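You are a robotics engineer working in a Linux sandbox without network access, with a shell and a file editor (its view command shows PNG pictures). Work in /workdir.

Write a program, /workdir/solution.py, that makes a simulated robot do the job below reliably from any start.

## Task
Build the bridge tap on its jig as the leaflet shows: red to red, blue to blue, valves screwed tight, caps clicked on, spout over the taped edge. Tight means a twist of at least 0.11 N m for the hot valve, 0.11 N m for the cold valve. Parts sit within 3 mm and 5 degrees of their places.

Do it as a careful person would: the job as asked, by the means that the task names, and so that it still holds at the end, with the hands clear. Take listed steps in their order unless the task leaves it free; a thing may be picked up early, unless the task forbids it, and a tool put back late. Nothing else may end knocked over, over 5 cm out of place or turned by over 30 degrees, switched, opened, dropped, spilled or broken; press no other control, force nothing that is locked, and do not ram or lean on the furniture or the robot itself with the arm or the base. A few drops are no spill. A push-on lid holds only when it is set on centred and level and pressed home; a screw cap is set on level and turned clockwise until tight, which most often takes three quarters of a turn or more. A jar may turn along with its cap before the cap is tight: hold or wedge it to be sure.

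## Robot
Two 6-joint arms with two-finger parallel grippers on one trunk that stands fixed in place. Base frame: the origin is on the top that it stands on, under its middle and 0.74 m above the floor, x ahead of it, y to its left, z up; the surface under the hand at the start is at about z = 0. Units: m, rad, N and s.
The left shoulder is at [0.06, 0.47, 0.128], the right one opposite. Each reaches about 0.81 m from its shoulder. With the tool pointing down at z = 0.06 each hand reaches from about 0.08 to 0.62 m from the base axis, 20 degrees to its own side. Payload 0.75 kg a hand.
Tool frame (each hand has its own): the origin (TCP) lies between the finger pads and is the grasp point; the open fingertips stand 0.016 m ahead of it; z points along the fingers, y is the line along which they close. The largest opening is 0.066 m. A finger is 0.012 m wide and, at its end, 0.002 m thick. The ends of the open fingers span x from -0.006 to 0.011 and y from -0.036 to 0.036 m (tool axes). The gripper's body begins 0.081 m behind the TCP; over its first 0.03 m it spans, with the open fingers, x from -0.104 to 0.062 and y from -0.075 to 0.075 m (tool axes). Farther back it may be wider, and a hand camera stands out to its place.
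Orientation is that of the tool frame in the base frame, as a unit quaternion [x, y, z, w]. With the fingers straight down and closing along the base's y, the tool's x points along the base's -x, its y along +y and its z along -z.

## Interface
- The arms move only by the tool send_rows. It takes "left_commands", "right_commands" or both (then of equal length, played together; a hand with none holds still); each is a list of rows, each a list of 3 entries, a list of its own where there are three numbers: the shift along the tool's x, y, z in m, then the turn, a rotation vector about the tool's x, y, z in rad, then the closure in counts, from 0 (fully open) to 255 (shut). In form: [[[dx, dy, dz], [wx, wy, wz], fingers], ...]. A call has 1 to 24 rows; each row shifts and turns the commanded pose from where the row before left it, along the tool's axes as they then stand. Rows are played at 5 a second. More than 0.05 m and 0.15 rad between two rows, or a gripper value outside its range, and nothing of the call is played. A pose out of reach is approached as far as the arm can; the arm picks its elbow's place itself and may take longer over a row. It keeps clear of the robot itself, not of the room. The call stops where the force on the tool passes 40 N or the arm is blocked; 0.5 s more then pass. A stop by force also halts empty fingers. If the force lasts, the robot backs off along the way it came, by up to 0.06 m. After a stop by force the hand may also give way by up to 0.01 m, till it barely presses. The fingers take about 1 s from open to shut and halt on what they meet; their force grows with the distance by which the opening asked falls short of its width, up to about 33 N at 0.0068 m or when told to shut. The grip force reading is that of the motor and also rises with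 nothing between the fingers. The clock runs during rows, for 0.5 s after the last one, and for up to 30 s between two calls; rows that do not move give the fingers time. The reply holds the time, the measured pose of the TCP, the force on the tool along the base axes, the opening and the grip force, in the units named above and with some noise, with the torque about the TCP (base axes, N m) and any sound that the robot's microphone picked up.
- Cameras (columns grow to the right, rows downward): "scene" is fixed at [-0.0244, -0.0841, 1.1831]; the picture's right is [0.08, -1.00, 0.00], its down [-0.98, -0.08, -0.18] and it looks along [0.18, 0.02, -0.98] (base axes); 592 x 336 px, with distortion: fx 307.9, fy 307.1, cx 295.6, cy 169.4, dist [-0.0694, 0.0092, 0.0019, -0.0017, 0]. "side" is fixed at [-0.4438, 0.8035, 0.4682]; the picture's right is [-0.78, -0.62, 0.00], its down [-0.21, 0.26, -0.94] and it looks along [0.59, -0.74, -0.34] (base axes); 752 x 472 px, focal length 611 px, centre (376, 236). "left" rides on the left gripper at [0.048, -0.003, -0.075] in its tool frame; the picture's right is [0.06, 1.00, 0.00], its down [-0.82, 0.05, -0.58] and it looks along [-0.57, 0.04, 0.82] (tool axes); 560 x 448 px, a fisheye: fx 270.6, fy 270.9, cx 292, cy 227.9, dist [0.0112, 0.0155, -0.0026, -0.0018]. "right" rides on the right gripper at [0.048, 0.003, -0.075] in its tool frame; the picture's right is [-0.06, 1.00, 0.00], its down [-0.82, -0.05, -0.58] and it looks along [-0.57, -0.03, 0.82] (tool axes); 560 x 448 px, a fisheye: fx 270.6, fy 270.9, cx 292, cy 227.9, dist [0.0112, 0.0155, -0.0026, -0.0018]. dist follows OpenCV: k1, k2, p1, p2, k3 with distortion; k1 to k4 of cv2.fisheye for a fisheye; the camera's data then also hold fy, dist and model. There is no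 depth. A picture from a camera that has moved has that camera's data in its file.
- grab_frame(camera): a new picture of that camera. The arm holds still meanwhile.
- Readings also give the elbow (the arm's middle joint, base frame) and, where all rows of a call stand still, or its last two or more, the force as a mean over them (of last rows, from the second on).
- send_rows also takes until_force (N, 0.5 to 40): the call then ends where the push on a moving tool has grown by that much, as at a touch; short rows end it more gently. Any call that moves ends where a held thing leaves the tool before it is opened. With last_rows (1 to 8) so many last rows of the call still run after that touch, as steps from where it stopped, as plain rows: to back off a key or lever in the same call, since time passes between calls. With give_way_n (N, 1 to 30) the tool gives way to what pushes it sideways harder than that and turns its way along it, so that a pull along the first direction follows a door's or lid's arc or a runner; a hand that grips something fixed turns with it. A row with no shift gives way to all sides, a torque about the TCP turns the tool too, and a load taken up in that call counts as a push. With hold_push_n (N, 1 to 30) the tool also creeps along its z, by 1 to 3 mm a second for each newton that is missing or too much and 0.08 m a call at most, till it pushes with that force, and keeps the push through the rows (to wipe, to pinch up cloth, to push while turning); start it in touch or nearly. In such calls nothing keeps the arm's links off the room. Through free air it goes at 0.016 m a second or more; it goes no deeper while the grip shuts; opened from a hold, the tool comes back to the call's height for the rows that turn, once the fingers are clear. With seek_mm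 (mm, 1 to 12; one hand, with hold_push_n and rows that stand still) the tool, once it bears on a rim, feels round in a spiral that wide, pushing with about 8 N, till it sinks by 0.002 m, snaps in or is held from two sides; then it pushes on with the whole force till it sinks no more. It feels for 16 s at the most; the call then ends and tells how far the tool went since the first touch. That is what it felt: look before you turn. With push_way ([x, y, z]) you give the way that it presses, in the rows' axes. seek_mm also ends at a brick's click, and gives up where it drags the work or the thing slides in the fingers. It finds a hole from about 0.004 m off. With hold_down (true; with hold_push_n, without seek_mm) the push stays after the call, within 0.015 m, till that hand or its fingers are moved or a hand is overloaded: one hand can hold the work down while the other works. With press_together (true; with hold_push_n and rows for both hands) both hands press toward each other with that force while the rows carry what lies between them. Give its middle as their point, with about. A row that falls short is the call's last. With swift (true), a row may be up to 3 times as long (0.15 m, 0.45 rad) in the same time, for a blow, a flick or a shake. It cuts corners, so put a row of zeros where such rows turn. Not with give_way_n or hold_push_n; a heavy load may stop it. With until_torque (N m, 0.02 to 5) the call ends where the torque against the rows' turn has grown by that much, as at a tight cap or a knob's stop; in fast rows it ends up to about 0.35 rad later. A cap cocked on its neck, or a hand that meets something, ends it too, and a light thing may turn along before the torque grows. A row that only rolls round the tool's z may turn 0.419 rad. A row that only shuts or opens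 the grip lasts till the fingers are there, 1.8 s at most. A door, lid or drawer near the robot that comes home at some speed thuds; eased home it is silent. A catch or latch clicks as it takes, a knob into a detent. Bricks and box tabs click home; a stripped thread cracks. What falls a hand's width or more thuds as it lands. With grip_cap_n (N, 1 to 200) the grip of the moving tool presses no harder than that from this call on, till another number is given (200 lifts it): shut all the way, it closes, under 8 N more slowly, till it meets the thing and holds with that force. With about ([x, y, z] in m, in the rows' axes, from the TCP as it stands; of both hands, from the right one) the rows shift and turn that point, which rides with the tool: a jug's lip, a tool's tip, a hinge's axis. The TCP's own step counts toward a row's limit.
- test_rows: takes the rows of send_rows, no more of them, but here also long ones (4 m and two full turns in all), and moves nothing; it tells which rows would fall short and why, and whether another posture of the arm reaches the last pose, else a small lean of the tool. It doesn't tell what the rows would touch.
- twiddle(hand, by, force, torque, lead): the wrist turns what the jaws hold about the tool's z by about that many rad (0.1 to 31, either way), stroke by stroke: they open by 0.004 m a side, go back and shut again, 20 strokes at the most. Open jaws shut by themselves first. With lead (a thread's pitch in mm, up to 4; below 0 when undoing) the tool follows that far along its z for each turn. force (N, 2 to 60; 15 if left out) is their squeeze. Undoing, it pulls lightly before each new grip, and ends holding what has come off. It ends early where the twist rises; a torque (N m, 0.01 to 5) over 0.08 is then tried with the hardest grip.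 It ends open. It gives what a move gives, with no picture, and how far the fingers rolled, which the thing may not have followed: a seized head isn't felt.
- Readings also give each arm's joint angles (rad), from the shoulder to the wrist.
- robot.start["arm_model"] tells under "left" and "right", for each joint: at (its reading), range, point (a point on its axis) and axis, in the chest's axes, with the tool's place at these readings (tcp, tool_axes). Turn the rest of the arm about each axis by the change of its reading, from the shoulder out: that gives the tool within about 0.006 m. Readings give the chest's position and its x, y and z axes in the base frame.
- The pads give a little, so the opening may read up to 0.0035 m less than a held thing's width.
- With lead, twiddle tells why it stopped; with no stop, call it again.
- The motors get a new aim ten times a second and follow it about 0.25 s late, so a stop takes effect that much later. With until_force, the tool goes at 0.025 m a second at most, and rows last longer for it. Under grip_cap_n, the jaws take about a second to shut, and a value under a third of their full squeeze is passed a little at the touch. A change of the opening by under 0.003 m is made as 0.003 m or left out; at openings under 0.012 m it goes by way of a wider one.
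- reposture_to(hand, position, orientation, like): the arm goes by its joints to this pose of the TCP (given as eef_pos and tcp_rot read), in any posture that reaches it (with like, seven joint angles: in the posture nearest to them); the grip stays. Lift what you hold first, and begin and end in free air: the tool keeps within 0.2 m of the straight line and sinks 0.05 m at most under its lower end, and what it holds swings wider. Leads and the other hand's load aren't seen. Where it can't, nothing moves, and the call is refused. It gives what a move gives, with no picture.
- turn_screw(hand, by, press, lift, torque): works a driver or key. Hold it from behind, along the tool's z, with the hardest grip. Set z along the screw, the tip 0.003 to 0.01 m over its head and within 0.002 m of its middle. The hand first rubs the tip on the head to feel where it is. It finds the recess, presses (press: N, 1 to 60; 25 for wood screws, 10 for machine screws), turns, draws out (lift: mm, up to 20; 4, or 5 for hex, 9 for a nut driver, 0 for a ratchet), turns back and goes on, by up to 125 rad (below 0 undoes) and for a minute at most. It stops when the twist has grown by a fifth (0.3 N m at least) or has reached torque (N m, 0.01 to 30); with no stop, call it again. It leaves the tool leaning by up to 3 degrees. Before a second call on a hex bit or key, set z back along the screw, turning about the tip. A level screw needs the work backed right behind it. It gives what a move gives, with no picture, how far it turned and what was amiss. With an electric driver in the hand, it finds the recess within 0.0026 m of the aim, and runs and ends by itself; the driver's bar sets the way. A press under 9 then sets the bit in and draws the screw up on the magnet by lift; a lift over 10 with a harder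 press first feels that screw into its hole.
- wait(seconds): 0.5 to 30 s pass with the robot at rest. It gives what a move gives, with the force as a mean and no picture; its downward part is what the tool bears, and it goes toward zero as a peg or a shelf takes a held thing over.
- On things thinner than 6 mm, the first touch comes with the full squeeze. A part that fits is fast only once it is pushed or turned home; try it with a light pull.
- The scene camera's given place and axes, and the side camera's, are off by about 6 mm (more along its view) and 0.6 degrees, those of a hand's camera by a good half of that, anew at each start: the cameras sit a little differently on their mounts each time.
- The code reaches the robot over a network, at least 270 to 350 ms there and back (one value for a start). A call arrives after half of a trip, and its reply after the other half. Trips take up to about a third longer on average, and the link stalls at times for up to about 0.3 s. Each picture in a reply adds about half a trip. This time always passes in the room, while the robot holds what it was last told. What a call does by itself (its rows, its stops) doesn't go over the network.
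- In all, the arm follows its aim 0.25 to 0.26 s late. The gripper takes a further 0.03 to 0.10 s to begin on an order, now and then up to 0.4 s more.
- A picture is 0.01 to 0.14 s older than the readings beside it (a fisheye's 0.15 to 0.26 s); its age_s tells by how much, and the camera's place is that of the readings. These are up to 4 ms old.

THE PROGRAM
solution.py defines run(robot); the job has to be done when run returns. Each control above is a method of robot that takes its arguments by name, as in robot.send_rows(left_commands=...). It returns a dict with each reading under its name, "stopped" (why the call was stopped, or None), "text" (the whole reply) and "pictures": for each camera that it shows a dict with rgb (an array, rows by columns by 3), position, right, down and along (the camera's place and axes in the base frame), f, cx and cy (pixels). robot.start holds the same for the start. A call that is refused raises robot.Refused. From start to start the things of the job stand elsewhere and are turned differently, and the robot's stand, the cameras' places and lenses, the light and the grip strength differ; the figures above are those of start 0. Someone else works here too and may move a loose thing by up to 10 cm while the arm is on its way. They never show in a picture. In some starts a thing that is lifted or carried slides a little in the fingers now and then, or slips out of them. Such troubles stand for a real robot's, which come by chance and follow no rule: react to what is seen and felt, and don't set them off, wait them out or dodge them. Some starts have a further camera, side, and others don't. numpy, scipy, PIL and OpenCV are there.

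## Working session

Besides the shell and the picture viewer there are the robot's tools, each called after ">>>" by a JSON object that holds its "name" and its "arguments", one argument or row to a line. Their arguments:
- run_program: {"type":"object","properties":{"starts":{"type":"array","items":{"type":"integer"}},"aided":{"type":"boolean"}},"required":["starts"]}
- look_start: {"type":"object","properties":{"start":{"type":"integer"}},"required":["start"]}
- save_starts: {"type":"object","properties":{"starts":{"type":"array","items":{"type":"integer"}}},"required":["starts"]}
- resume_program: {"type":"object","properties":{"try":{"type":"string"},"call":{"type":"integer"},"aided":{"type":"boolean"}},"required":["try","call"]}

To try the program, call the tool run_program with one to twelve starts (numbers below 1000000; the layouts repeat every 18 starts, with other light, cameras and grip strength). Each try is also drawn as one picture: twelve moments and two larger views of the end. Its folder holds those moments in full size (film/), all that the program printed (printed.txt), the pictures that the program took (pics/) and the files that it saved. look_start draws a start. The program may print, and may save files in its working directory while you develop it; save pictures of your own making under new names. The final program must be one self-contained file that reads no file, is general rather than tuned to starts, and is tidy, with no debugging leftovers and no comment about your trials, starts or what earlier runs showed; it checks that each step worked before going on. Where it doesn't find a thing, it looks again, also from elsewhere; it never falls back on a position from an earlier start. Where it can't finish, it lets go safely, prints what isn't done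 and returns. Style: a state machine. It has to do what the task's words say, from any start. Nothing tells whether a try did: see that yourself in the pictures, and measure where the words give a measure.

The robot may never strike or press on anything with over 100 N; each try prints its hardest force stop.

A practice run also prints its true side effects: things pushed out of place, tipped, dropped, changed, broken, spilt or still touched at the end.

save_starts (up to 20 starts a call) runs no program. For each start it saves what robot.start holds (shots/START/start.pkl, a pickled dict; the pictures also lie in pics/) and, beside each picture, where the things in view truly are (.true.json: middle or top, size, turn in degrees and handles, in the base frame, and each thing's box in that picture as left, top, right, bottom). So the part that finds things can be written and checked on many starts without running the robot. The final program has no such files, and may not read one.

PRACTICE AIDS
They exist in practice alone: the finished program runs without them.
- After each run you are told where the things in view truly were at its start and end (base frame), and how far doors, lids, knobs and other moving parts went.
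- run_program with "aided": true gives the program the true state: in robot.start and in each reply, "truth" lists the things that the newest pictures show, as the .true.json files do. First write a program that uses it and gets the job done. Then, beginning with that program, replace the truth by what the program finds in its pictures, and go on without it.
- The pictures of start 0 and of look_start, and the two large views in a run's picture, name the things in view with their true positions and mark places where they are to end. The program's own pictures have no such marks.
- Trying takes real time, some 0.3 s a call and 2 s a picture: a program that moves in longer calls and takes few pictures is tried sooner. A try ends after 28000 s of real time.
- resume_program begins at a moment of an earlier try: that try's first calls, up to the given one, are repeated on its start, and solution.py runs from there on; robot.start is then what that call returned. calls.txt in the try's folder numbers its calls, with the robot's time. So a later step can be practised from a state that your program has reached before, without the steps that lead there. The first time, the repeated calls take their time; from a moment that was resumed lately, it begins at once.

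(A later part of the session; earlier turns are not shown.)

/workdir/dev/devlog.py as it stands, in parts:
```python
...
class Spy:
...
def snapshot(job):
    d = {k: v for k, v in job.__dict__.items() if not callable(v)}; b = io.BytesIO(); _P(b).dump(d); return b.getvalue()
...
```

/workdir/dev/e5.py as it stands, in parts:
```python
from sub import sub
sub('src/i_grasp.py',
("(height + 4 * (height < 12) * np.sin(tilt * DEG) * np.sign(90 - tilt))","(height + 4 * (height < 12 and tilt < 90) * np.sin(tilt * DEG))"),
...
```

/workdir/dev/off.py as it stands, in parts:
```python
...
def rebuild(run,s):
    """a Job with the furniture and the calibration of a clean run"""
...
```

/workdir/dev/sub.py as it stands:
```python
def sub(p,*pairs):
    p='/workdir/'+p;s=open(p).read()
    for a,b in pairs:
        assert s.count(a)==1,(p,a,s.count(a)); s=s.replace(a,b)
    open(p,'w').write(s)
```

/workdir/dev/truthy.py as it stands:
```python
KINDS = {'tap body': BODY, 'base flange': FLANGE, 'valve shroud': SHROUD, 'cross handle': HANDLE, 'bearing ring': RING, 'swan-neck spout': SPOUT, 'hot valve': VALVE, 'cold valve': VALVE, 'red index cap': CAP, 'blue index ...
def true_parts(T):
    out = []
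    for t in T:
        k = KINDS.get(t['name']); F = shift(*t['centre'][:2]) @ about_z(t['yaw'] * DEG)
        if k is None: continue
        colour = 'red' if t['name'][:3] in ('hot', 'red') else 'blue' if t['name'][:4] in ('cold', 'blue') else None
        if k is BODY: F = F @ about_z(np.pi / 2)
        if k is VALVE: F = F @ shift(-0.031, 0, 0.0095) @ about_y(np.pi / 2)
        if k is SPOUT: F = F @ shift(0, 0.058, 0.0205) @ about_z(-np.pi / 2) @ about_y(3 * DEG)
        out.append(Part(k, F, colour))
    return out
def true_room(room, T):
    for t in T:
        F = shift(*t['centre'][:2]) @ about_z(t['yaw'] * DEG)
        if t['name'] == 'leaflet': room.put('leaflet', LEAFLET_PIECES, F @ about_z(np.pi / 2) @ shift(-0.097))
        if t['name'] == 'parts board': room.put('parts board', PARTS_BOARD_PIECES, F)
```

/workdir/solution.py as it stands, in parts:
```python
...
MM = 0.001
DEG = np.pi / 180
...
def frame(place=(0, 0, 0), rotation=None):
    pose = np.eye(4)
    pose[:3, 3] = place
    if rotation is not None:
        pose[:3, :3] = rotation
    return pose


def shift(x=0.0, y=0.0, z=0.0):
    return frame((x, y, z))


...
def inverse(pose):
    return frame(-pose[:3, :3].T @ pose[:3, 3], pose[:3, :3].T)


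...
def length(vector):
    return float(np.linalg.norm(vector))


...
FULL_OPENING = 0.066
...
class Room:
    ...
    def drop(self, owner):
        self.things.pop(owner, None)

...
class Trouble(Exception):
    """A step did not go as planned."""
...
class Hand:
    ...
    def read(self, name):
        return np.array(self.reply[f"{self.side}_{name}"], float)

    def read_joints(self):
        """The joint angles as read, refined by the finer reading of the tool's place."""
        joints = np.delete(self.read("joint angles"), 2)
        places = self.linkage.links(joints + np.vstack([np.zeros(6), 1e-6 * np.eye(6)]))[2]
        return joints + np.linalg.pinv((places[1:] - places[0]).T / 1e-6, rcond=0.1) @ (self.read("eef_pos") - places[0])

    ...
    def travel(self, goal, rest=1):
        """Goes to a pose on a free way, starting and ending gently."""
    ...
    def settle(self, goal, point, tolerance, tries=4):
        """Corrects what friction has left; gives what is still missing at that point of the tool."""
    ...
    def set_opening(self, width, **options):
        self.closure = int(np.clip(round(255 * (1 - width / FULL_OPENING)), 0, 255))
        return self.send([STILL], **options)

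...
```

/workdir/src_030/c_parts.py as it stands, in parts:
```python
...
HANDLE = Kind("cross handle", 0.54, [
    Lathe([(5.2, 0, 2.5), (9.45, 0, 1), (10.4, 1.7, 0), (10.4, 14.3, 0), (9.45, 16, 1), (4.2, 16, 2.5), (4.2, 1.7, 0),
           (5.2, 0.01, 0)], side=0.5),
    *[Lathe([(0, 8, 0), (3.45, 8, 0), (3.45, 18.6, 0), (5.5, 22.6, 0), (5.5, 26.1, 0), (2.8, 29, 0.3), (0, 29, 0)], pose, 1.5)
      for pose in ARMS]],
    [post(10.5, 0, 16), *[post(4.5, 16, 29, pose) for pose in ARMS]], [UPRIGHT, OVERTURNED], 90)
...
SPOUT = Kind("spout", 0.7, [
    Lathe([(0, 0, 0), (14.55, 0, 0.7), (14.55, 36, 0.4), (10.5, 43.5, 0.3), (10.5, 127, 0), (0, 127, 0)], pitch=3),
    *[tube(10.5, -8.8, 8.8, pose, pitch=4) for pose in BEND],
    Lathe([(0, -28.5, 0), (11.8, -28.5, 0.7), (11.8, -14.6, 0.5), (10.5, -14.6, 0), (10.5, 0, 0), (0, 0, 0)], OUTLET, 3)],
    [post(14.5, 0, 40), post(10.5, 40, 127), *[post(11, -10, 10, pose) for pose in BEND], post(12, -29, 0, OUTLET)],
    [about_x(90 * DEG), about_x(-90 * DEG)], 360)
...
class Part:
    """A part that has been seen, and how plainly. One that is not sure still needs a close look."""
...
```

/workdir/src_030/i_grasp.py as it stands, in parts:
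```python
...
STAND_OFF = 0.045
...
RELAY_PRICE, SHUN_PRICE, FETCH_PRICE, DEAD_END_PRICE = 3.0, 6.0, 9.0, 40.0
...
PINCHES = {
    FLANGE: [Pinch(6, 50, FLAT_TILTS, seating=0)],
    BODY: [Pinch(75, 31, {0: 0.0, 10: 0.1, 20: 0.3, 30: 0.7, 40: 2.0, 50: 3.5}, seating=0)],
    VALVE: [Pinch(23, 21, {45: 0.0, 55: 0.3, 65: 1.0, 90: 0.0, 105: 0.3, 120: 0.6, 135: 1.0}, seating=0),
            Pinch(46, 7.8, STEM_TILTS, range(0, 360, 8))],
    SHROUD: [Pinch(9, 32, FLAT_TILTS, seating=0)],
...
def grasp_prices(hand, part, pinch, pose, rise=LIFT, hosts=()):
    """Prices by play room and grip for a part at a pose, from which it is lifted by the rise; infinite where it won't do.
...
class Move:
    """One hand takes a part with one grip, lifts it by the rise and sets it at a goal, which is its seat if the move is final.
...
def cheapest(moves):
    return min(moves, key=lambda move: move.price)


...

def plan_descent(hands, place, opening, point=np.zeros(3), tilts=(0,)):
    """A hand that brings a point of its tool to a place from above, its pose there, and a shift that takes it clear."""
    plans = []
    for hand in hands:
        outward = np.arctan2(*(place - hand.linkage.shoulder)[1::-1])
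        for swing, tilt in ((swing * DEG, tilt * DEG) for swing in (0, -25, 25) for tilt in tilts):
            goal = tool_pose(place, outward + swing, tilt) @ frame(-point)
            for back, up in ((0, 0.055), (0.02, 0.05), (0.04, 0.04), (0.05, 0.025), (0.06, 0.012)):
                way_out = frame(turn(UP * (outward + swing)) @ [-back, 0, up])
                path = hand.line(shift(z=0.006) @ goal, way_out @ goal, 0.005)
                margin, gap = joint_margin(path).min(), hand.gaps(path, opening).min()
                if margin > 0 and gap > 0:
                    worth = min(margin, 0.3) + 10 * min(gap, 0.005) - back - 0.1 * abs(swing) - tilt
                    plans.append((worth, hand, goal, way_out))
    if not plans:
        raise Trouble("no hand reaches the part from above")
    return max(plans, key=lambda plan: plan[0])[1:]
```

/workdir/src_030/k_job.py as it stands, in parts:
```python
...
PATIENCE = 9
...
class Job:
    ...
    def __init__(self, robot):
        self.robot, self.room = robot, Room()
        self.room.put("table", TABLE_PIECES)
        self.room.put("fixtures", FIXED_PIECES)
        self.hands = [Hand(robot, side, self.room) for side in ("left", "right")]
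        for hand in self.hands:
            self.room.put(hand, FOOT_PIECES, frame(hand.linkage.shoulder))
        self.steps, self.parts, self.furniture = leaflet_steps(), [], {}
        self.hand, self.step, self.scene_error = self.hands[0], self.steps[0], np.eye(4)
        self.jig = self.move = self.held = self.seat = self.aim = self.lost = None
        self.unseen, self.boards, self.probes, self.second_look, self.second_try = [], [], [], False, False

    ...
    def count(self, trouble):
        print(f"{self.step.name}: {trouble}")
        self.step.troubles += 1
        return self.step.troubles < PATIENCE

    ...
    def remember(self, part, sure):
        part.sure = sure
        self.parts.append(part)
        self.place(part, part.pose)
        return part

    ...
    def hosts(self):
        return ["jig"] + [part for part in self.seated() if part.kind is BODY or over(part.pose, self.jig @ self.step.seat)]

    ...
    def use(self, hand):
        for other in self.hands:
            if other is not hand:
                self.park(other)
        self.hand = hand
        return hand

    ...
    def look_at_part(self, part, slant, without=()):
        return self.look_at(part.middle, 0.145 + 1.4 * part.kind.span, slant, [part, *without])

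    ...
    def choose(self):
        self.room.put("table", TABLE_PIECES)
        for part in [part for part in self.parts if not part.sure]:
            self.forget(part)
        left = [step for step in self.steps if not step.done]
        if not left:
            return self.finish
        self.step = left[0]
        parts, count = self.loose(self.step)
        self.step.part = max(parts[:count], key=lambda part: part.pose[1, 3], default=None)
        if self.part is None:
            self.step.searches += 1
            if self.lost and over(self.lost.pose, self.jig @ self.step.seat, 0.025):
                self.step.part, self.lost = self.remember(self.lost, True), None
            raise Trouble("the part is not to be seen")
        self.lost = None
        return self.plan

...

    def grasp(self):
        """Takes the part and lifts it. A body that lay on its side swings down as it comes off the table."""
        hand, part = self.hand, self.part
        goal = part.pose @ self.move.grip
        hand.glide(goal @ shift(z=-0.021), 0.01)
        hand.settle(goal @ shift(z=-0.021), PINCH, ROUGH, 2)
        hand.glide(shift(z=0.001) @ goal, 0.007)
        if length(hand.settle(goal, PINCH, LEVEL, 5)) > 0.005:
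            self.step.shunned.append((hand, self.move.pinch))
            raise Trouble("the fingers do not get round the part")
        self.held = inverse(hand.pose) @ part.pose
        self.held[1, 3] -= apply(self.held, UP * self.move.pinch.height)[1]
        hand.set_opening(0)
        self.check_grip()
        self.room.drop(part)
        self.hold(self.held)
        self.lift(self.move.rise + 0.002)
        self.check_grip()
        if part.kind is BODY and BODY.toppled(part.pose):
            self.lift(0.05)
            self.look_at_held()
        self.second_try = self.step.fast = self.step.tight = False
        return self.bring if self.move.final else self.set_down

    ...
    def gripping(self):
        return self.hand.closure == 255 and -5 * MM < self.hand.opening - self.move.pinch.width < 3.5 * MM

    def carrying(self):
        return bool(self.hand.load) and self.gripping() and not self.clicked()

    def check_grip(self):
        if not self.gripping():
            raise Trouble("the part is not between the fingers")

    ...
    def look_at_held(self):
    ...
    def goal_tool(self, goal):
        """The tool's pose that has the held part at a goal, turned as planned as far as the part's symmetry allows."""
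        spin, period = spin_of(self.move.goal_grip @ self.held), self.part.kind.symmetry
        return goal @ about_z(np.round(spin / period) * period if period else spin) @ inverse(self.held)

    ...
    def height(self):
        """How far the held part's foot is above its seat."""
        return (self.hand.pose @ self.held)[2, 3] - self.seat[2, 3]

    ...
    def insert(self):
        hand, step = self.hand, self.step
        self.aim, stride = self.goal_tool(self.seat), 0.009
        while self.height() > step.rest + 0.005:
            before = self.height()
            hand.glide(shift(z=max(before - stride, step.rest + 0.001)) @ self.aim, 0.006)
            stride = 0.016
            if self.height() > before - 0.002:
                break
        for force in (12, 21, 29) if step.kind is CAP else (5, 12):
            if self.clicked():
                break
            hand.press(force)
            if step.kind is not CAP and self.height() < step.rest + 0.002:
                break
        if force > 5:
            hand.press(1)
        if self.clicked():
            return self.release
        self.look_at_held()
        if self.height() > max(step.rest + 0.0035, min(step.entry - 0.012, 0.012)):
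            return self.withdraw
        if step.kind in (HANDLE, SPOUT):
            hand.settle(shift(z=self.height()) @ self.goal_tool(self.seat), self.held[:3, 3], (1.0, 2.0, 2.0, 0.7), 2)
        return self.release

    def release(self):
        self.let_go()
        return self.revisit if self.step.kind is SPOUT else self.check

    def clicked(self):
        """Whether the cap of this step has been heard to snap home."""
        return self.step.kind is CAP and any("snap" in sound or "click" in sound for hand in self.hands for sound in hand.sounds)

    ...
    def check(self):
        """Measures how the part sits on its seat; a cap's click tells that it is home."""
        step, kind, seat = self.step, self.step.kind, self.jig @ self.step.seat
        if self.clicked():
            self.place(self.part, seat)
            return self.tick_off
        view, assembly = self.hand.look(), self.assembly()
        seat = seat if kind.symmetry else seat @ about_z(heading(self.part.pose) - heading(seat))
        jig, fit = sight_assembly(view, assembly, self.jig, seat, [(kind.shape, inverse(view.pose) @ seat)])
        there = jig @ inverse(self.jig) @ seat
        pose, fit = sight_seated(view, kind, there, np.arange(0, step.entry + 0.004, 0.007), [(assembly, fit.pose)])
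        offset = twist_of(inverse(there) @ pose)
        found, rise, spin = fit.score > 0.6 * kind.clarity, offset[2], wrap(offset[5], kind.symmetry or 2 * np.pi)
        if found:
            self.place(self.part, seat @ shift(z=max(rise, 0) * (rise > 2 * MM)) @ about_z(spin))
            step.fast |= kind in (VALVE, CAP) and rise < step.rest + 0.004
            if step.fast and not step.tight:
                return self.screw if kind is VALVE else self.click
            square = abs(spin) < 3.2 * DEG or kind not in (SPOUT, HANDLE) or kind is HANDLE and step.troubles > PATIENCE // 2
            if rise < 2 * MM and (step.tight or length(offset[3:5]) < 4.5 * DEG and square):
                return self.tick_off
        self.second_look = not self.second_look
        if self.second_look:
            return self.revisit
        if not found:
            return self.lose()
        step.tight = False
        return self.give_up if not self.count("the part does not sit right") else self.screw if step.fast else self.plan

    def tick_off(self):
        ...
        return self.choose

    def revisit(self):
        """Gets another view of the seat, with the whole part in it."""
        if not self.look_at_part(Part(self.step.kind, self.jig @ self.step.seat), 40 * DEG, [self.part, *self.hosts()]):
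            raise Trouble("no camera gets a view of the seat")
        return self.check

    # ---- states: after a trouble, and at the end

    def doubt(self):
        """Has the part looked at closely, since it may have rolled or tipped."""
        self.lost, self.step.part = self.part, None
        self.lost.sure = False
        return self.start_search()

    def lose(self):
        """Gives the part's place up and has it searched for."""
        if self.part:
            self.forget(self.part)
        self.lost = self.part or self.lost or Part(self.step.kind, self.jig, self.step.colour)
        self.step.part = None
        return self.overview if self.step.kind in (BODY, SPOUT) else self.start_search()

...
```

View /workdir/my/a.png

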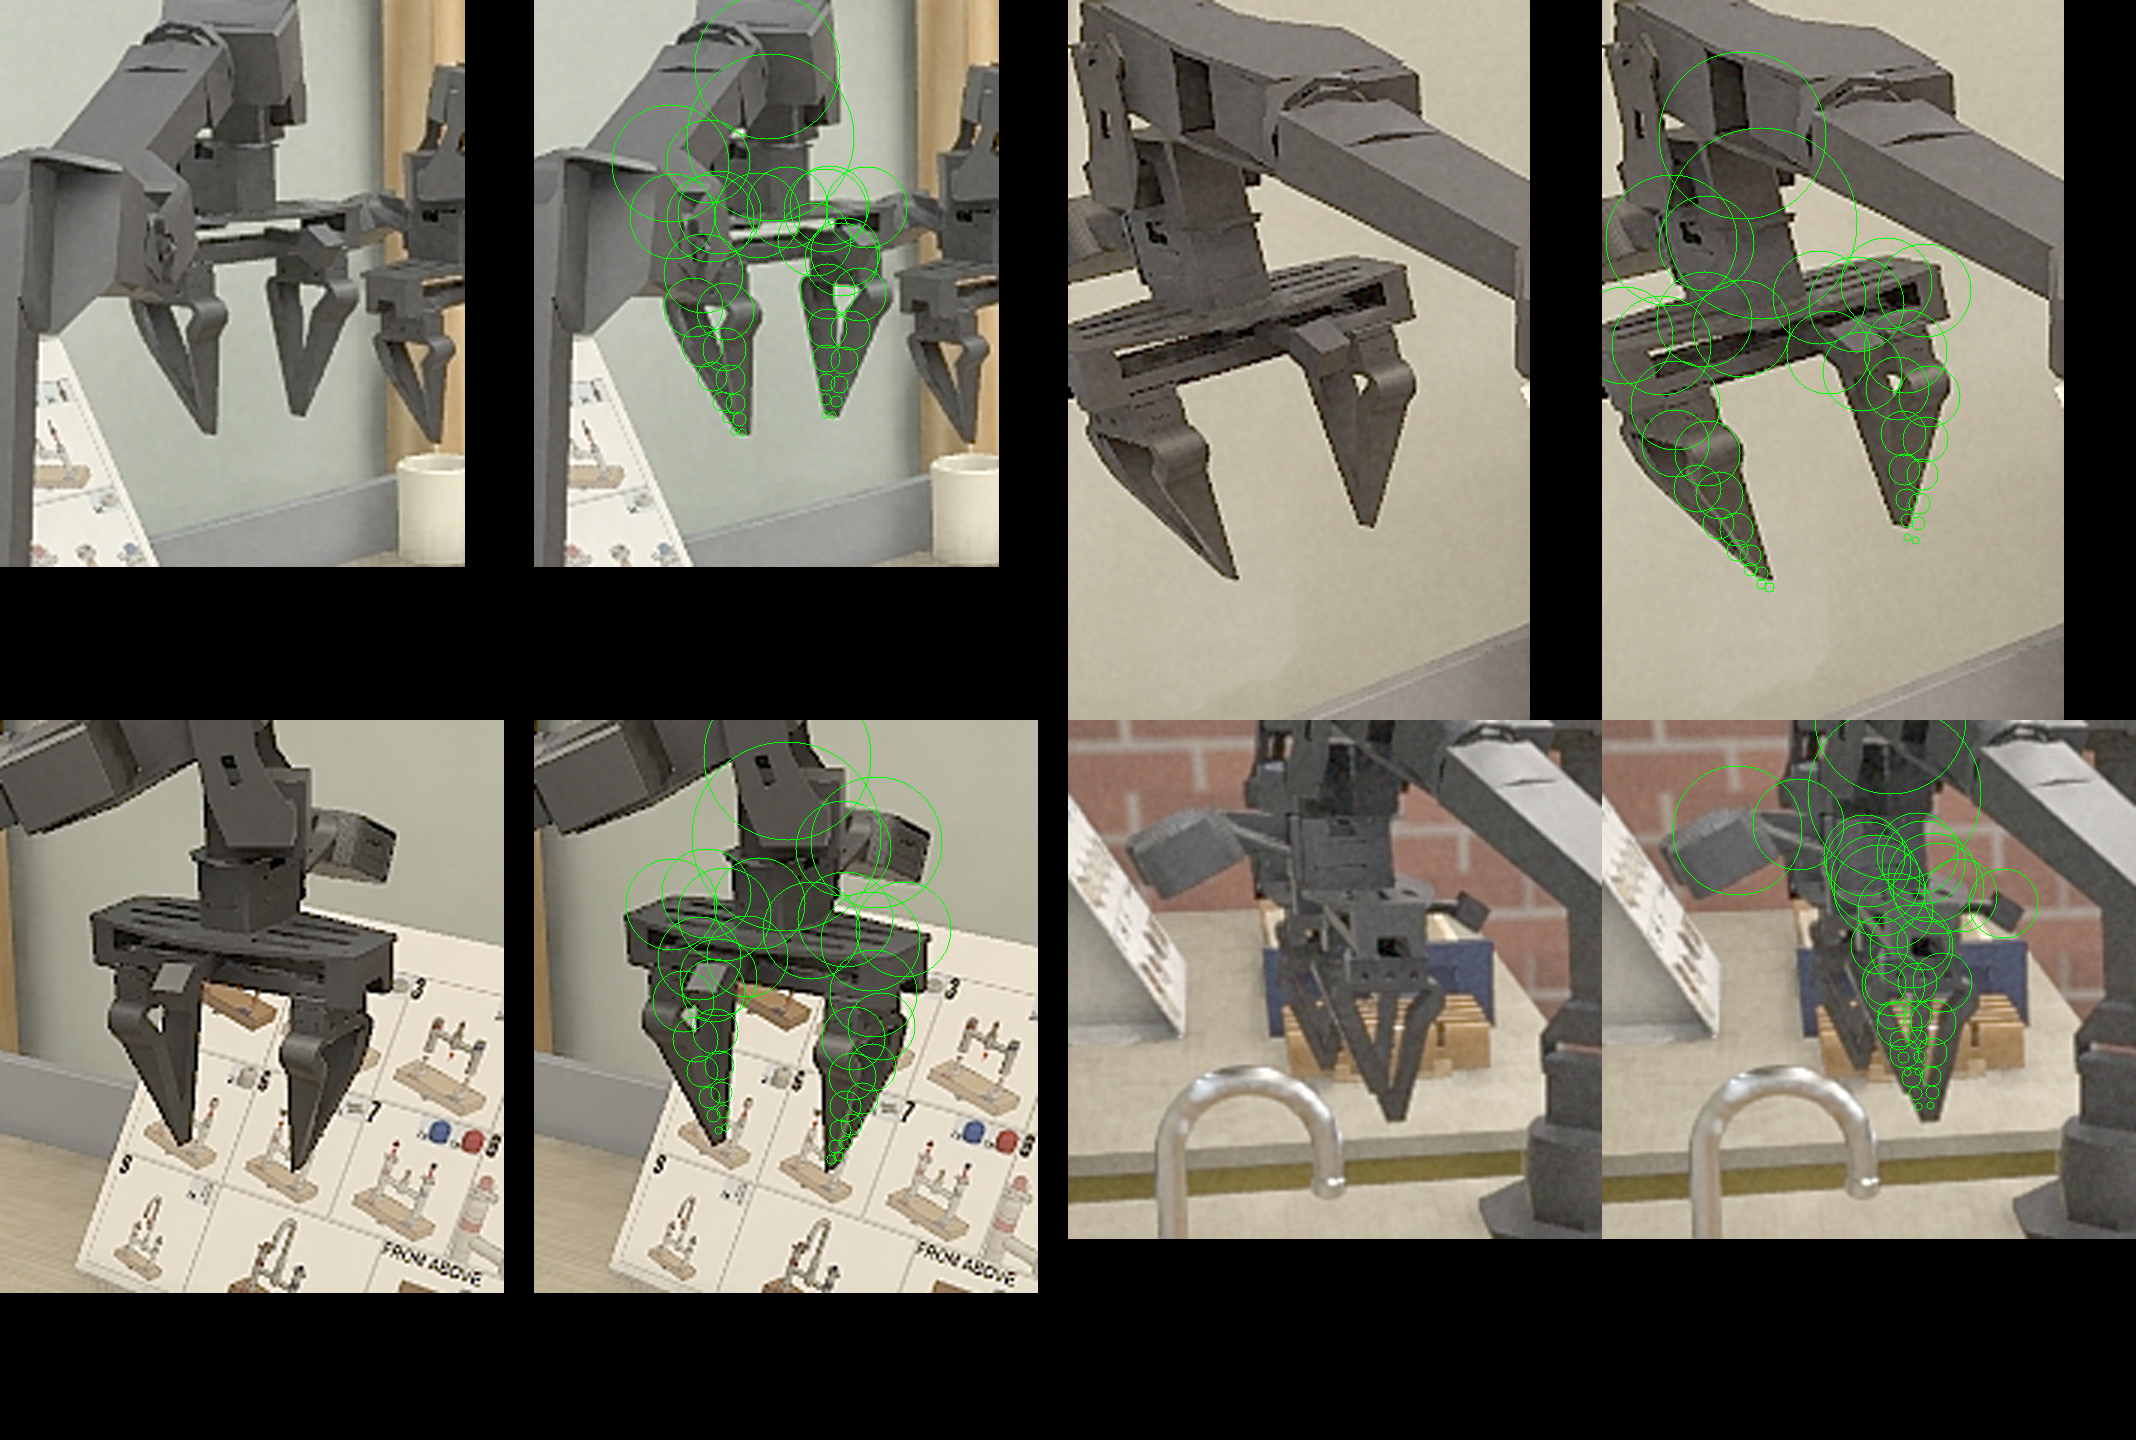

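```bash
cd /workdir/dev && cat mk.sh; cat mkres.py; ls; sed -n '/^class Step/,/^def leaflet_steps/p' ../src/c_parts.py; sed -n '/    def lift/,/    def gripping/p' ../src/k_job.py; wc -l /tmp/sc?.txt; grep BAD /tmp/sc?.txt
```

```text
#!/bin/bash
cd /workdir; cat src/[a-z]_*.py dev/devlog.py dev/truthy.py dev/$1 > solution.py; python3 -m py_compile solution.py
# usage: mkres.py run start call devfile [state] -> solution.py that resumes from the snapshot taken at that call
import sys,base64,glob; sys.path.insert(0,'/workdir/dev')
from util import *
run,s,call,dev=int(sys.argv[1]),int(sys.argv[2]),int(sys.argv[3]),sys.argv[4]
S=loadrun(run,s)['snaps']
if call not in S: print([(k,v[0]) for k,v in S.items() if abs(k-call)<25]);sys.exit(1)
name,blob=S[call];name=sys.argv[5] if len(sys.argv)>5 else name
src=''.join(open(f).read() for f in sorted(glob.glob('/workdir/src/[a-z]_*.py'))+['/workdir/dev/'+f for f in ['devlog.py','truthy.py',*dev.split('+')]])
src+=f'\nSNAP=({name!r},{base64.b64encode(blob).decode()!r},{call})\n'
open('/workdir/solution.py','w').write(src);compile(src,'s','exec');print('resumes at',name)
aided.py
aided3.py
base0.py
cal_24_111.pkl
cal_24_114.pkl
cal_30_127.pkl
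calib.pkl
calls.py
d1.py
d10.py
d11.py
d12.py
d13.py
d2.py
d3.py
d4.py
d5.py
d6.py
d7.py
d8.py
d9.py
devlog.py
e1.py
e2.py
e3.py
e4.py
e5.py
ed1.py
ed2.py
exp1.py
exp2.py
exp3.py
exp4.py
exp5.py
exp6.py
exp_common.py
f.txt
fake.py
l.txt
lib.py
lostset.py
m1.txt
m2.txt
mc.py
mc_new1.txt
mc_new2.txt
mc_old1.txt
mc_old2.txt
mcd.py
mk.sh
mkexp.py
mklost.py
mkres.py
off.py
p1.py
p10.py
p11.py
p12.py
p13.py
p14.py
p15.py
p2.py
p3.py
p4.py
p5.py
p6.py
p7.py
p8.py
p9.py
q1.py
q2.py
q3.py
q4.py
q5.py
r.txt
refit.py
s1.py
s2.py
sc.py
sc2.py
sc3.py
scenes.pkl
show.py
snap.py
sub.py
surveys.pkl
surveys.py
t1.py
t10.py
t11.py
t12.py
t13.py
t14.py
t15.py
t16.py
t17.py
t18.py
t19.py
t2.py
t20.py
t21.py
t22.py
t23.py
t3.py
t4.py
t5.py
t6.py
t7.py
t8.py
t9.py
t_cal.py
t_cal2.py
t_cal3.py
t_fing.py
t_fing2.py
t_fric.py
t_jig.py
topple.py
topple2.py
topple3.py
toppled.pkl
tr1.py
tr2.py
truthy.py
u1.py
u2.py
u3.py
u4.py
u5.py
u6.py
u7.py
util.py
v1.py
v10.py
v11.py
v12.py
v2.py
v3.py
v4.py
v5.py
v6.py
v7.py
v8.py
v9.py
class Step:
    """One line of the leaflet: a part and its seat in the jig's frame.

    The part meets what takes it at the entry height above its seat, and slides down to the rest height (mm).
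    A valve or cap that has got there may be fast to the body, and is never lifted again."""

    def __init__(self, kind, end, height, entry, rest=0, marked=False, yaw=0):
        self.kind, self.colour = kind, end if marked else None
        self.name = f"{kind.name} ({end})" if end else kind.name
        self.seat = shift(0, {"red": PEG_Y, "blue": -PEG_Y, None: 0}[end], height * MM) @ about_z(yaw * DEG)
        self.entry, self.rest = entry * MM, rest * MM
        self.fast = self.tight = self.done = False
        self.part, self.troubles, self.moves, self.searches, self.shunned = None, 0, 0, 0, []


def leaflet_steps():
    def lift(self, rise):
        """Raises the held part by so much, or till it is clear of what takes it if it is over its seat."""
        pose, seat = self.hand.pose @ self.held, self.jig @ self.step.seat
        self.hand.back_off(max(seat[2, 3] + self.step.entry + HOVER - pose[2, 3], 0.002) if over(pose, seat) else rise, UP)

    def gripping(self):
  25 /tmp/sc0.txt
  25 /tmp/sc1.txt
  50 total
```

```bash
cd /workdir/dev && cat mklost.py; cat devlog.py; cat aided.py; cat snap.py
```

```text
# usage: mklost.py start call -> solution.py that goes on from the natural drop of run 024
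import sys,glob
s,call=int(sys.argv[1]),int(sys.argv[2])
G={'__name__':'solution'}
import types;m=types.ModuleType('solution');sys.modules['solution']=m;G=m.__dict__
src=''.join(open(f).read() for f in sorted(glob.glob('/workdir/src/[a-z]_*.py'))+['/workdir/dev/'+f for f in ['devlog.py','truthy.py','aided.py']])
exec(src,G)
exec('''
import glob as _g,json,os
def shot_truth(n):
    T={}
    for f in _g.glob(f'/workdir/shots/{n%18}/pics/*.true.json'):
        j=json.load(open(f))
        for t in (j if isinstance(j,list) else j['things']): T[(t['name'],tuple(t['centre']))]=t
    return list(T.values())
''',G)
exec(open('off.py').read().replace('from lib import *',''),G)
exec(open('lostset.py').read().replace('from off import *',''),G)
G['s']=s
exec('''
job,L,_=state(s)
spy=Spy(job.robot);job.robot=spy
for h in job.hands: h.robot=spy
job.hand=job.hands[s==114]
blob=base64.b64encode(snapshot(job)).decode()
''',G)
src+=f'''
SNAP=('start_search',{G["blob"]!r},{call})
_resume=resume
def resume(robot):
    job=_resume(robot)
    for h in job.hands:
        h.reply={{k:v for k,v in robot.start.items() if k!='pictures'}};h.joints=h.read_joints();h.closure=int(round(255*(1-h.opening/FULL_OPENING)))
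    job.step.part=None;job.step.troubles=1;job.lost.pose=shift(*job.hand.pose[:3,3])
    return job
'''
open('/workdir/solution.py','w').write(src);compile(src,'s','exec');print('ok')


import pickle, time, traceback
np.set_printoptions(precision=1, suppress=True, linewidth=200)
LOG = []
U6 = np.array([1e3] * 3 + [1 / DEG] * 3)
class Spy:
    def __init__(self, robot):
        self._r = robot; self.start = robot.start; self.Refused = robot.Refused; self.truth = robot.start.get('truth'); self.n = 0; self.t = 0; self.tag = ''
    def __getattr__(self, name):
        def f(**kw):
            r = getattr(self._r, name)(**kw); self.n += 1; self.t = r.get('time', self.t)
            if r.get('truth'): self.truth = r['truth']
            if name == 'grab_frame':
                p = dict(r['pictures'][kw['camera']]); p['png'] = cv2.imencode('.png', p.pop('rgb'))[1].tobytes()
                LOG.append(dict(n=self.n, kind='pic', cam=kw['camera'], pic=p, truth=r.get('truth'), tag=self.tag, fits=[]))
            else:
                LOG.append(dict(n=self.n, kind=name, kw=kw, tag=self.tag, truth=[{k: t.get(k) for k in ('name', 'centre', 'yaw', 'tilt', 'foot_top_z')} for t in r.get('truth') or []], r={k: v for k, v in r.items() if k not in ('pictures', 'truth')}))
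                h = kw.get('hand') or ('left' if 'left_commands' in kw else 'right')
                extra = [l for l in r['text'].split('\n') if not l.startswith(('time', 'left_', 'right_', 'chest', 'stops so far')) and 'joints allow' not in l]
                opts = {k: (np.round(v, 2).tolist() if k != 'hand' else v) for k, v in kw.items() if not k.endswith('commands') and k != 'push_way'}
                if extra or r['stopped'] or 'hold_push_n' in kw: say(f'  #{self.n} {opts} {extra} F={r[h + "_contact_force"]} w={r[h + "_grip_width"]} z={r[h + "_eef_pos"][2]}'.replace('; the commanded pose is now the measured one', ''))
            return r
        return f
LINES = []
def say(*a): LINES.append(' '.join(map(str, a)))
_look = Hand.look
def _spy_look(self):
    v = _look(self); LOG[-1].update(pose=v.pose.copy(), joints=v.joints, opening=v.opening, mount=self.mount, errors=self.errors.copy()); v.entry = LOG[-1]; return v
Hand.look = _spy_look
_search = search_shape
def search_shape(view, shape, guess, doubt, radius, starts=None, screens=(), unslid=()):
    f = _search(view, shape, guess, doubt, radius, starts, screens, unslid)
    name = next((k.name for k in PINCHES if k.shape is shape), 'assembly')
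    d = (view.pose @ f.pose)[:3, 3] - (view.pose @ guess)[:3, 3]
    if hasattr(view, 'entry'): view.entry['fits'].append(dict(name=name, pose=f.pose, guess=guess, score=f.score, doubt=doubt))
    say(f'  #{LOG[-1]["n"]} fit {name} {f.score:.2f} n={f.count} sur={((f.score - f.worth) / 0.004) ** 0.5:.1f} d={d * 1e3} r={turn_vector((view.pose @ f.pose @ inverse(view.pose @ guess))[:3, :3]) / DEG}')
    return f
_settle = Hand.settle
def _spy_settle(self, goal, point, tolerance, tries=4):
    n = len(LOG); r0 = apply(self.pose, point) - apply(goal, point); r = _settle(self, goal, point, tolerance, tries)
    say(f'  settle {len(LOG) - n}x', r0 * 1e3, -r * 1e3, turn_vector(self.pose[:3, :3] @ goal[:3, :3].T) / DEG); return r
Hand.settle = _spy_settle
def spy_states(job, names):
    for name in names:
        def wrap_state(f=getattr(job, name), name=name):
            def g():
                job.robot.tag = name + ':' + (job.step.name if job.step else ''); n = len(LINES); say(f'[{job.robot.n} t={job.robot.t:.0f}] {job.robot.tag}')
                SNAPS[job.robot.n] = (name, snapshot(job)); r = f()
                if name == 'plan': m = job.move; say(f'  {m.hand.side} tilt {angle_between(m.grip[:3, 2], -UP) / DEG:.0f}{"f" if m.grip[2, 0] > 0.01 else ""} price {m.price:.1f} final {m.final} w {m.pinch.width * 1e3:.0f}+{(m.opening - m.pinch.width) * 1e3:.0f}')
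                if name == 'grasp': say(f'  width {job.hand.opening * 1e3:.1f} F {job.hand.read("contact_force")}')
                if len(LINES) == n + 1: LINES.pop()
                return r
            g.__name__ = name; return g
        setattr(job, name, wrap_state())
def dump(**extra):
    pickle.dump(dict(log=LOG, snaps=SNAPS, **extra), open('log.pkl', 'wb')); open('trace.txt', 'w').write('\n'.join(LINES) + '\n')
STATES = 'release tick_off overview examine put_back calibrate search choose plan approach grasp set_down bring align enter withdraw insert screw click check revisit recover inspect nudge give_up finish'.split()
import io, base64
SNAPS = {}; SNAP = None
def pinches_of(k): return sum((d.get(k, []) for d in (PINCHES, RAISING_PINCHES, TIPPING_PINCHES, FETCHING_PINCHES)), [])
class _P(pickle.Pickler):
    def persistent_id(self, o):
        if isinstance(o, Kind): return ('kind', o.name)
        if isinstance(o, Spy): return ('robot', '')
        if isinstance(o, Pinch): return next(('pinch', k.name, pinches_of(k).index(o)) for k in PINCHES if o in pinches_of(k))
        if isinstance(o, type) and globals().get(o.__name__) is o and o.__module__ == Kind.__module__: return ('class', o.__name__)
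def snapshot(job):
    d = {k: v for k, v in job.__dict__.items() if not callable(v)}; b = io.BytesIO(); _P(b).dump(d); return b.getvalue()
def unsnap(data, spy):
    class U(pickle.Unpickler):
        def persistent_load(self, p): return next(k if p[0] == 'kind' else pinches_of(k)[p[2]] for k in PINCHES if k.name == p[1]) if p[0] in ('kind', 'pinch') else spy if p[0] == 'robot' else globals()[p[1]]
    return U(io.BytesIO(data)).load()
def resume(robot):
    spy = Spy(robot); spy.n = SNAP[2]; job = DevJob.__new__(DevJob); job.__dict__.update(unsnap(base64.b64decode(SNAP[1]), spy)); return job
def truth_near(job, kind, point):
    T = [t for t in job.robot.truth or [] if KINDS.get(t['name']) is kind]
    return min(T, key=lambda t: length(np.array(t['centre'][:2]) - point[:2]), default=None)
class DevJob(Job):
    def calibrate(self):
        r = super().calibrate()
        say('jig', self.jig[:3, 3] * 1e3, *[h.errors * 1e3 for h in self.hands]); say('furniture', {k: (v[:2, 3] * 1e3, round(heading(v) / DEG)) for k, v in self.furniture.items()})
        return r
    def take_stock(self, sightings, level):
        super().take_stock(sightings, level)
        for p in sightings:
            t = truth_near(self, p.kind, p.middle); d = length(np.array(t['centre'][:2]) - p.middle[:2]) * 1e3 if t else 999
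            say(f'  #{LOG[-1]["n"]} SEEN {p.kind.name} {p.colour} {p.middle * 1e3} lean {lean_of(p.pose) / DEG:.0f} merit {p.merit:.2f}', 'kept' if p in self.parts else 'ignored', 'sure' if p.sure else '',
                '' if not self.robot.truth else f'true {d:.0f} mm {t["name"]} tilt {t["tilt"]}' if d < 30 else 'FALSE')
    def enter(self):
        r = super().enter(); say('  entered', r.__name__, 'depth %.1f' % ((self.step.entry - self.height()) * 1e3), 'lean %.1f' % (angle_between((self.hand.pose @ self.held)[:3, 2], UP) / DEG)); return r
    def let_go(self):
        if self.move.final: say('  foot-seat', twist_of(inverse(self.seat) @ self.hand.pose @ self.held)[:3] * 1e3, 'lean %.1f' % (angle_between((self.hand.pose @ self.held)[:3, 2], UP) / DEG))
        super().let_go()
    def tighten(self):
        n = len(LOG); r = super().tighten(); say('  TIGHTEN', r, [e['r'][self.hand.side + '_wrist_torque'][2] for e in LOG[n:]], self.hand.opening); return r
    def count(self, trouble):
        say('  TROUBLE', trouble); return super().count(trouble)
    def check(self):
        s = self.part.pose; k = self.part.kind; r = super().check(); c = truth_near(self, k, s[:3, 3])
        say('  CHECK', 'seen', (SEATED[-1] * U6 if k is not CAP else 'click'), r.__name__, *(['TRUTH', c['name'], np.array(c['centre']) * 1e3, c['foot_top_z'], 'yaw', c['yaw'], 'tilt', c['tilt']] if c else []))
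        return r
SEATED = []; _seated = sight_seated
def sight_seated(view, kind, seat, rises, screens):
    pose, fit = _seated(view, kind, seat, rises, screens); SEATED.append(twist_of(inverse(seat) @ pose)); return pose, fit
_find = find_parts
def find_parts(view, spots, kinds, toppled, *least):
    if hasattr(view, 'entry'): view.entry.update(spots=spots, kinds=[k.name for k in kinds], toppled=toppled and toppled.kind.name)
    n = len(LINES); t = time.process_time(); r = _find(view, spots, kinds, toppled, *least); del LINES[n:]
    if hasattr(view, 'entry'): view.entry['fits'] = view.entry['found'] = view.entry.get('found', []) + [dict(name=p.kind.name, pose=inverse(view.pose) @ p.pose, score=p.merit) for p in r]
    if len(kinds) > 1 or len(spots) > 9: say(f'  #{LOG[-1]["n"]} view at', view.pose[:3, 3] * 1e3, len(spots), 'spots', len(kinds), 'kinds', '%.1f s' % (time.process_time() - t))
    return r
def run(robot):
    job = resume(robot) if SNAP else DevJob(Spy(robot)); spy_states(job, [s for s in STATES if hasattr(job, s)])
    if SNAP:
        first, overview = getattr(job, SNAP[0]), job.overview
        def once(): job.overview = overview; return first
        job.overview = once
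    try: job.run()
    except Exception as e: say(traceback.format_exc()[-700:]); print('ENDED', job.robot.tag, repr(e))
    dump(jig=job.jig)
import sys; sys.path.insert(0,'/workdir/dev')
from lib import *
import io
def pinches_of(k): return PINCHES[k] + [RIGHTING_PINCHES.get(k)]
class DevJob(Job): pass
def unsnap(data):
    class U(pickle.Unpickler):
        def persistent_load(self, p): return next(k if p[0] == 'kind' else pinches_of(k)[p[2]] for k in PINCHES if k.name == p[1]) if p[0] in ('kind', 'pinch') else None if p[0] == 'robot' else globals()[p[1]]
    return U(io.BytesIO(data)).load()
def job_at(run,s,call=None,state=None):
    S=loadrun(run,s)['snaps']
    if call is None: return [(k,v[0]) for k,v in S.items() if state in (None,v[0])]
    k=max(k for k in S if k<=call); j=Job.__new__(Job); j.__dict__.update(unsnap(S[k][1])); j.state=S[k][0]; j.call=k; return j
```

```bash
cd /workdir && cat > /tmp/e2.py <<'EOF'
import sys;sys.path.insert(0,'/workdir/dev')
from sub import sub
sub('src/c_parts.py',
('''    A valve or cap that has got there may be fast to the body, and is never lifted again."""''',
 '''    A valve or cap that has got there may be fast to the body, and is never lifted again; nor is a handle under its cap."""'''),
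('self.fast = self.tight = self.done = False','self.fast = self.tight = self.capped = self.done = False'))
sub('src/i_grasp.py',
('''def plan_descent(''','''def plan_turn(hands, part, seat, hosts, shunned):
    """A move that takes a part which is on its seat and only turns it there."""
    pinch = PINCHES[part.kind][0]
    table = {hand: grasp_prices(hand, part, pinch, part.pose, 0, hosts) + SHUN_PRICE * shunned.count((hand, pinch)) for hand in hands}
    move = cheapest(Move(part.kind, hand, pinch, prices, prices, seat, final=True) for hand, prices in table.items())
    if not np.isfinite(move.price):
        raise Trouble(f"no hand can turn the {part.kind.name}")
    return move


def plan_descent('''))
sub('src/k_job.py',
('''        self.unseen, self.boards,''','''        self.uninspected = [step for step in self.steps if step.kind is HANDLE]
        self.unseen, self.boards,'''),
('''        if not left:
            return self.finish
''','''        if not left:
            return self.inspect
'''),
('''    def grasp(self):
        """Takes the part and lifts it. A body that lay on its side swings down as it comes off the table."""
        hand, part = self.hand, self.part
        goal = part.pose @ self.move.grip
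''','''    def take_hold(self, pose):
        """Goes in from where the hand stands off the part, which is at this pose, and shuts the fingers on it."""
        hand, goal = self.hand, pose @ self.move.grip
'''),
('''        self.held = inverse(hand.pose) @ part.pose
''','''        self.held = inverse(hand.pose) @ pose
'''),
('''        hand.set_opening(0)
        self.check_grip()
        self.room.drop(part)
''','''        hand.set_opening(0)
        self.check_grip()

    def grasp(self):
        """Takes the part and lifts it. A body that lay on its side swings down as it comes off the table."""
        part = self.part
        self.take_hold(part.pose)
        self.room.drop(part)
'''),
('return bool(self.hand.load) and self.gripping() and not self.clicked()','return bool(self.hand.load) and self.gripping() and not self.clicked() and not self.step.capped'),
('''        if step.kind in (HANDLE, SPOUT):
            hand.settle(shift(z=self.height()) @ self.goal_tool(self.seat), self.held[:3, 3], (1.0, 2.0, 2.0, 0.7), 2)
        return self.release
''','''        if step.kind in (HANDLE, SPOUT):
            self.turn_square()
        return self.release

    def turn_square(self):
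        self.hand.settle(shift(z=self.height()) @ self.goal_tool(self.seat), self.held[:3, 3], (1.0, 2.0, 2.0, 0.7), 2)
'''),
('''            square = abs(spin) < 3.2 * DEG or kind not in (SPOUT, HANDLE) or kind is HANDLE and step.troubles > PATIENCE // 2
            if rise < 2 * MM and (step.tight or length(offset[3:5]) < 4.5 * DEG and square):
                return self.tick_off
''','''            if self.sits_right(rise, length(offset[3:5]), abs(spin)):
                return self.tick_off
'''),
('''        if not found:
            return self.lose()
        step.tight = False
        return self.give_up if not self.count("the part does not sit right") else self.screw if step.fast else self.plan
''','''        if not found and not step.capped:
            return self.lose()
        step.tight = False
        if not self.count("the part does not sit right" if found else "the part is not to be seen"):
            return self.give_up
        return self.screw if step.fast else self.plan if not step.capped else self.square if found else self.revisit

    def sits_right(self, rise, lean, spin):
        """A handle that will not come square is left to the inspection at the end."""
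        step = self.step
        if step.capped:
            return spin < 3.6 * DEG
        square = spin < 3.2 * DEG or step.kind not in (SPOUT, HANDLE) or step.kind is HANDLE and step.troubles > PATIENCE // 2
        return rise < 2 * MM and (step.tight or lean < 4.5 * DEG and square)
'''),
('''    # ---- states: after a trouble, and at the end
''','''    # ---- states: going over the finished tap

    def inspect(self):
        """A handle turns at the lightest touch, so each is measured once more when all is built."""
        if not self.uninspected:
            return self.finish
        step = self.step = self.uninspected.pop(0)
        step.done, step.capped, step.troubles = False, step.kind is HANDLE, 0
        return self.check if step.capped and self.look_at_part(self.part, 15 * DEG, self.hosts()) else self.revisit

    def square(self):
        """Takes a handle by its hub and turns it square. The hand comes close to the spout, so that is inspected later."""
        part, seat = self.part, self.jig @ self.step.seat
        self.uninspected = list(dict.fromkeys([*self.uninspected, self.steps[-1]]))
        self.move = plan_turn(self.hands, part, seat, self.hosts(), self.step.shunned)
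        self.use(self.move.hand).set_opening(self.move.opening)
        self.hand.travel(part.pose @ self.move.grip @ shift(z=-STAND_OFF))
        drift = frame(self.drift(seat))
        self.seat = drift @ seat
        self.take_hold(drift @ part.pose)
        self.look_at_held()
        self.turn_square()
        return self.release

    # ---- states: after a trouble, and at the end
'''))
EOF
python3 /tmp/e2.py; awk 'length>133{print FILENAME": "FNR}' src/*.py
cd dev; cat > mkend.py <<'EOF'
# usage: mkend.py run start -> solution.py that goes on from the end of a clean run with the inspection
import sys,glob
run,s=int(sys.argv[1]),int(sys.argv[2])
import types;m=types.ModuleType('solution');sys.modules['solution']=m;G=m.__dict__
src=''.join(open(f).read() for f in sorted(glob.glob('/workdir/src/[a-z]_*.py'))+['/workdir/dev/'+f for f in ['devlog.py','truthy.py','aided.py']])
exec(src,G);exec('import json,os',G)
exec(open('off.py').read().replace('from lib import *',''),G)
G['s']=s;G['run_']=run
exec('''
job,P=rebuild(run_,s)
for st in job.steps:
    st.done=True;st.part=job.remember(Part(st.kind,job.jig@st.seat,st.colour),True)
spy=Spy(job.robot);job.robot=spy
for h in job.hands: h.robot=spy
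job.hand=job.hands[1];job.step=job.steps[-1]
blob=base64.b64encode(snapshot(job)).decode()
''',G)
src+=f'''
SNAP=('choose',{G["blob"]!r},0)
_resume=resume
def resume(robot):
    job=_resume(robot)
    for h in job.hands:
        h.reply={{k:v for k,v in robot.start.items() if k!='pictures'}};h.joints=h.read_joints();h.closure=int(round(255*(1-h.opening/FULL_OPENING)))
    return job
'''
open('/workdir/solution.py','w').write(src);compile(src,'s','exec');print('ok')
EOF
sed -i 's/recover inspect nudge/recover inspect square/' devlog.py; OMP_NUM_THREADS=1 python3 mkend.py 30 127; tail -3 ../runs/030_start127/calls.txt
```

```text
src/i_grasp.py: 221
ok
636 1424.2 s send_rows
637 1424.5 s grab_frame
638 1431.2 s send_rows
```

>>> {"name": "resume_program", "arguments": {
  "try": "030_start127",
  "call": 637
}}

```text
start 127: the program ran to its end; ended at 1502 s after 32 calls; force stops 0; side effects: none; picture: runs/032_start127/film.png
truly, at the start (base frame, m): tap body middle [0.278, 0.263, 0.061], turned -105.0 degrees; base flange middle [0.094, 0.309, 0.008], turned -166.0 degrees; valve shroud middle [0.379, -0.091, 0.012], turned -111.0 degrees; cross handle middle [0.023, -0.287, 0.008], turned -113.0 degrees; base flange middle [0.11, 0.228, 0.008], turned 43.0 degrees; valve shroud middle [0.403, 0.275, 0.012], turned -37.0 degrees; cross handle middle [0.169, -0.352, 0.008], turned -167.0 degrees; bearing ring middle [0.015, 0.127, 0.005], turned -149.0 degrees; swan-neck spout middle [0.312, -0.395, 0.116], turned -90.0 degrees; hot valve middle [0.367, -0.17, 0.01], turned -177.0 degrees; red index cap middle [0.134, 0.035, 0.007], turned 23.0 degrees; cold valve middle [0.423, -0.485, 0.01], turned 175.0 degrees; blue index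 cap middle [0.139, -0.287, 0.007], turned 44.0 degrees; parts board middle [0.33, -0.34, 0.025], turned -90.0 degrees
truly, at the end (base frame, m): tap body middle [0.24, -0.05, 0.107], turned -90.0 degrees; base flange middle [0.24, 0.04, 0.038], turned -96.0 degrees; valve shroud middle [0.24, -0.141, 0.153], turned -95.0 degrees; cross handle middle [0.24, 0.04, 0.172], turned 0.0 degrees; base flange middle [0.24, -0.14, 0.038], turned 27.0 degrees; valve shroud middle [0.241, 0.04, 0.153], turned -66.0 degrees; cross handle middle [0.24, -0.14, 0.172], turned 89.0 degrees; bearing ring middle [0.24, -0.051, 0.136], turned 165.0 degrees; swan-neck spout middle [0.183, -0.051, 0.235], turned -89.0 degrees; hot valve middle [0.24, 0.04, 0.156], turned -45.0 degrees; red index cap middle [0.24, 0.04, 0.187], turned -6.0 degrees; cold valve middle [0.24, -0.14, 0.156], turned 179.0 degrees; blue index cap middle [0.24, -0.14, 0.187], turned 173.0 degrees; parts board middle [0.33, -0.34, 0.025], turned -90.0 degrees; mug middle [0.6, -0.65, 0.048], turned -160.0 degrees
cross handle (red): the part does not sit right
```

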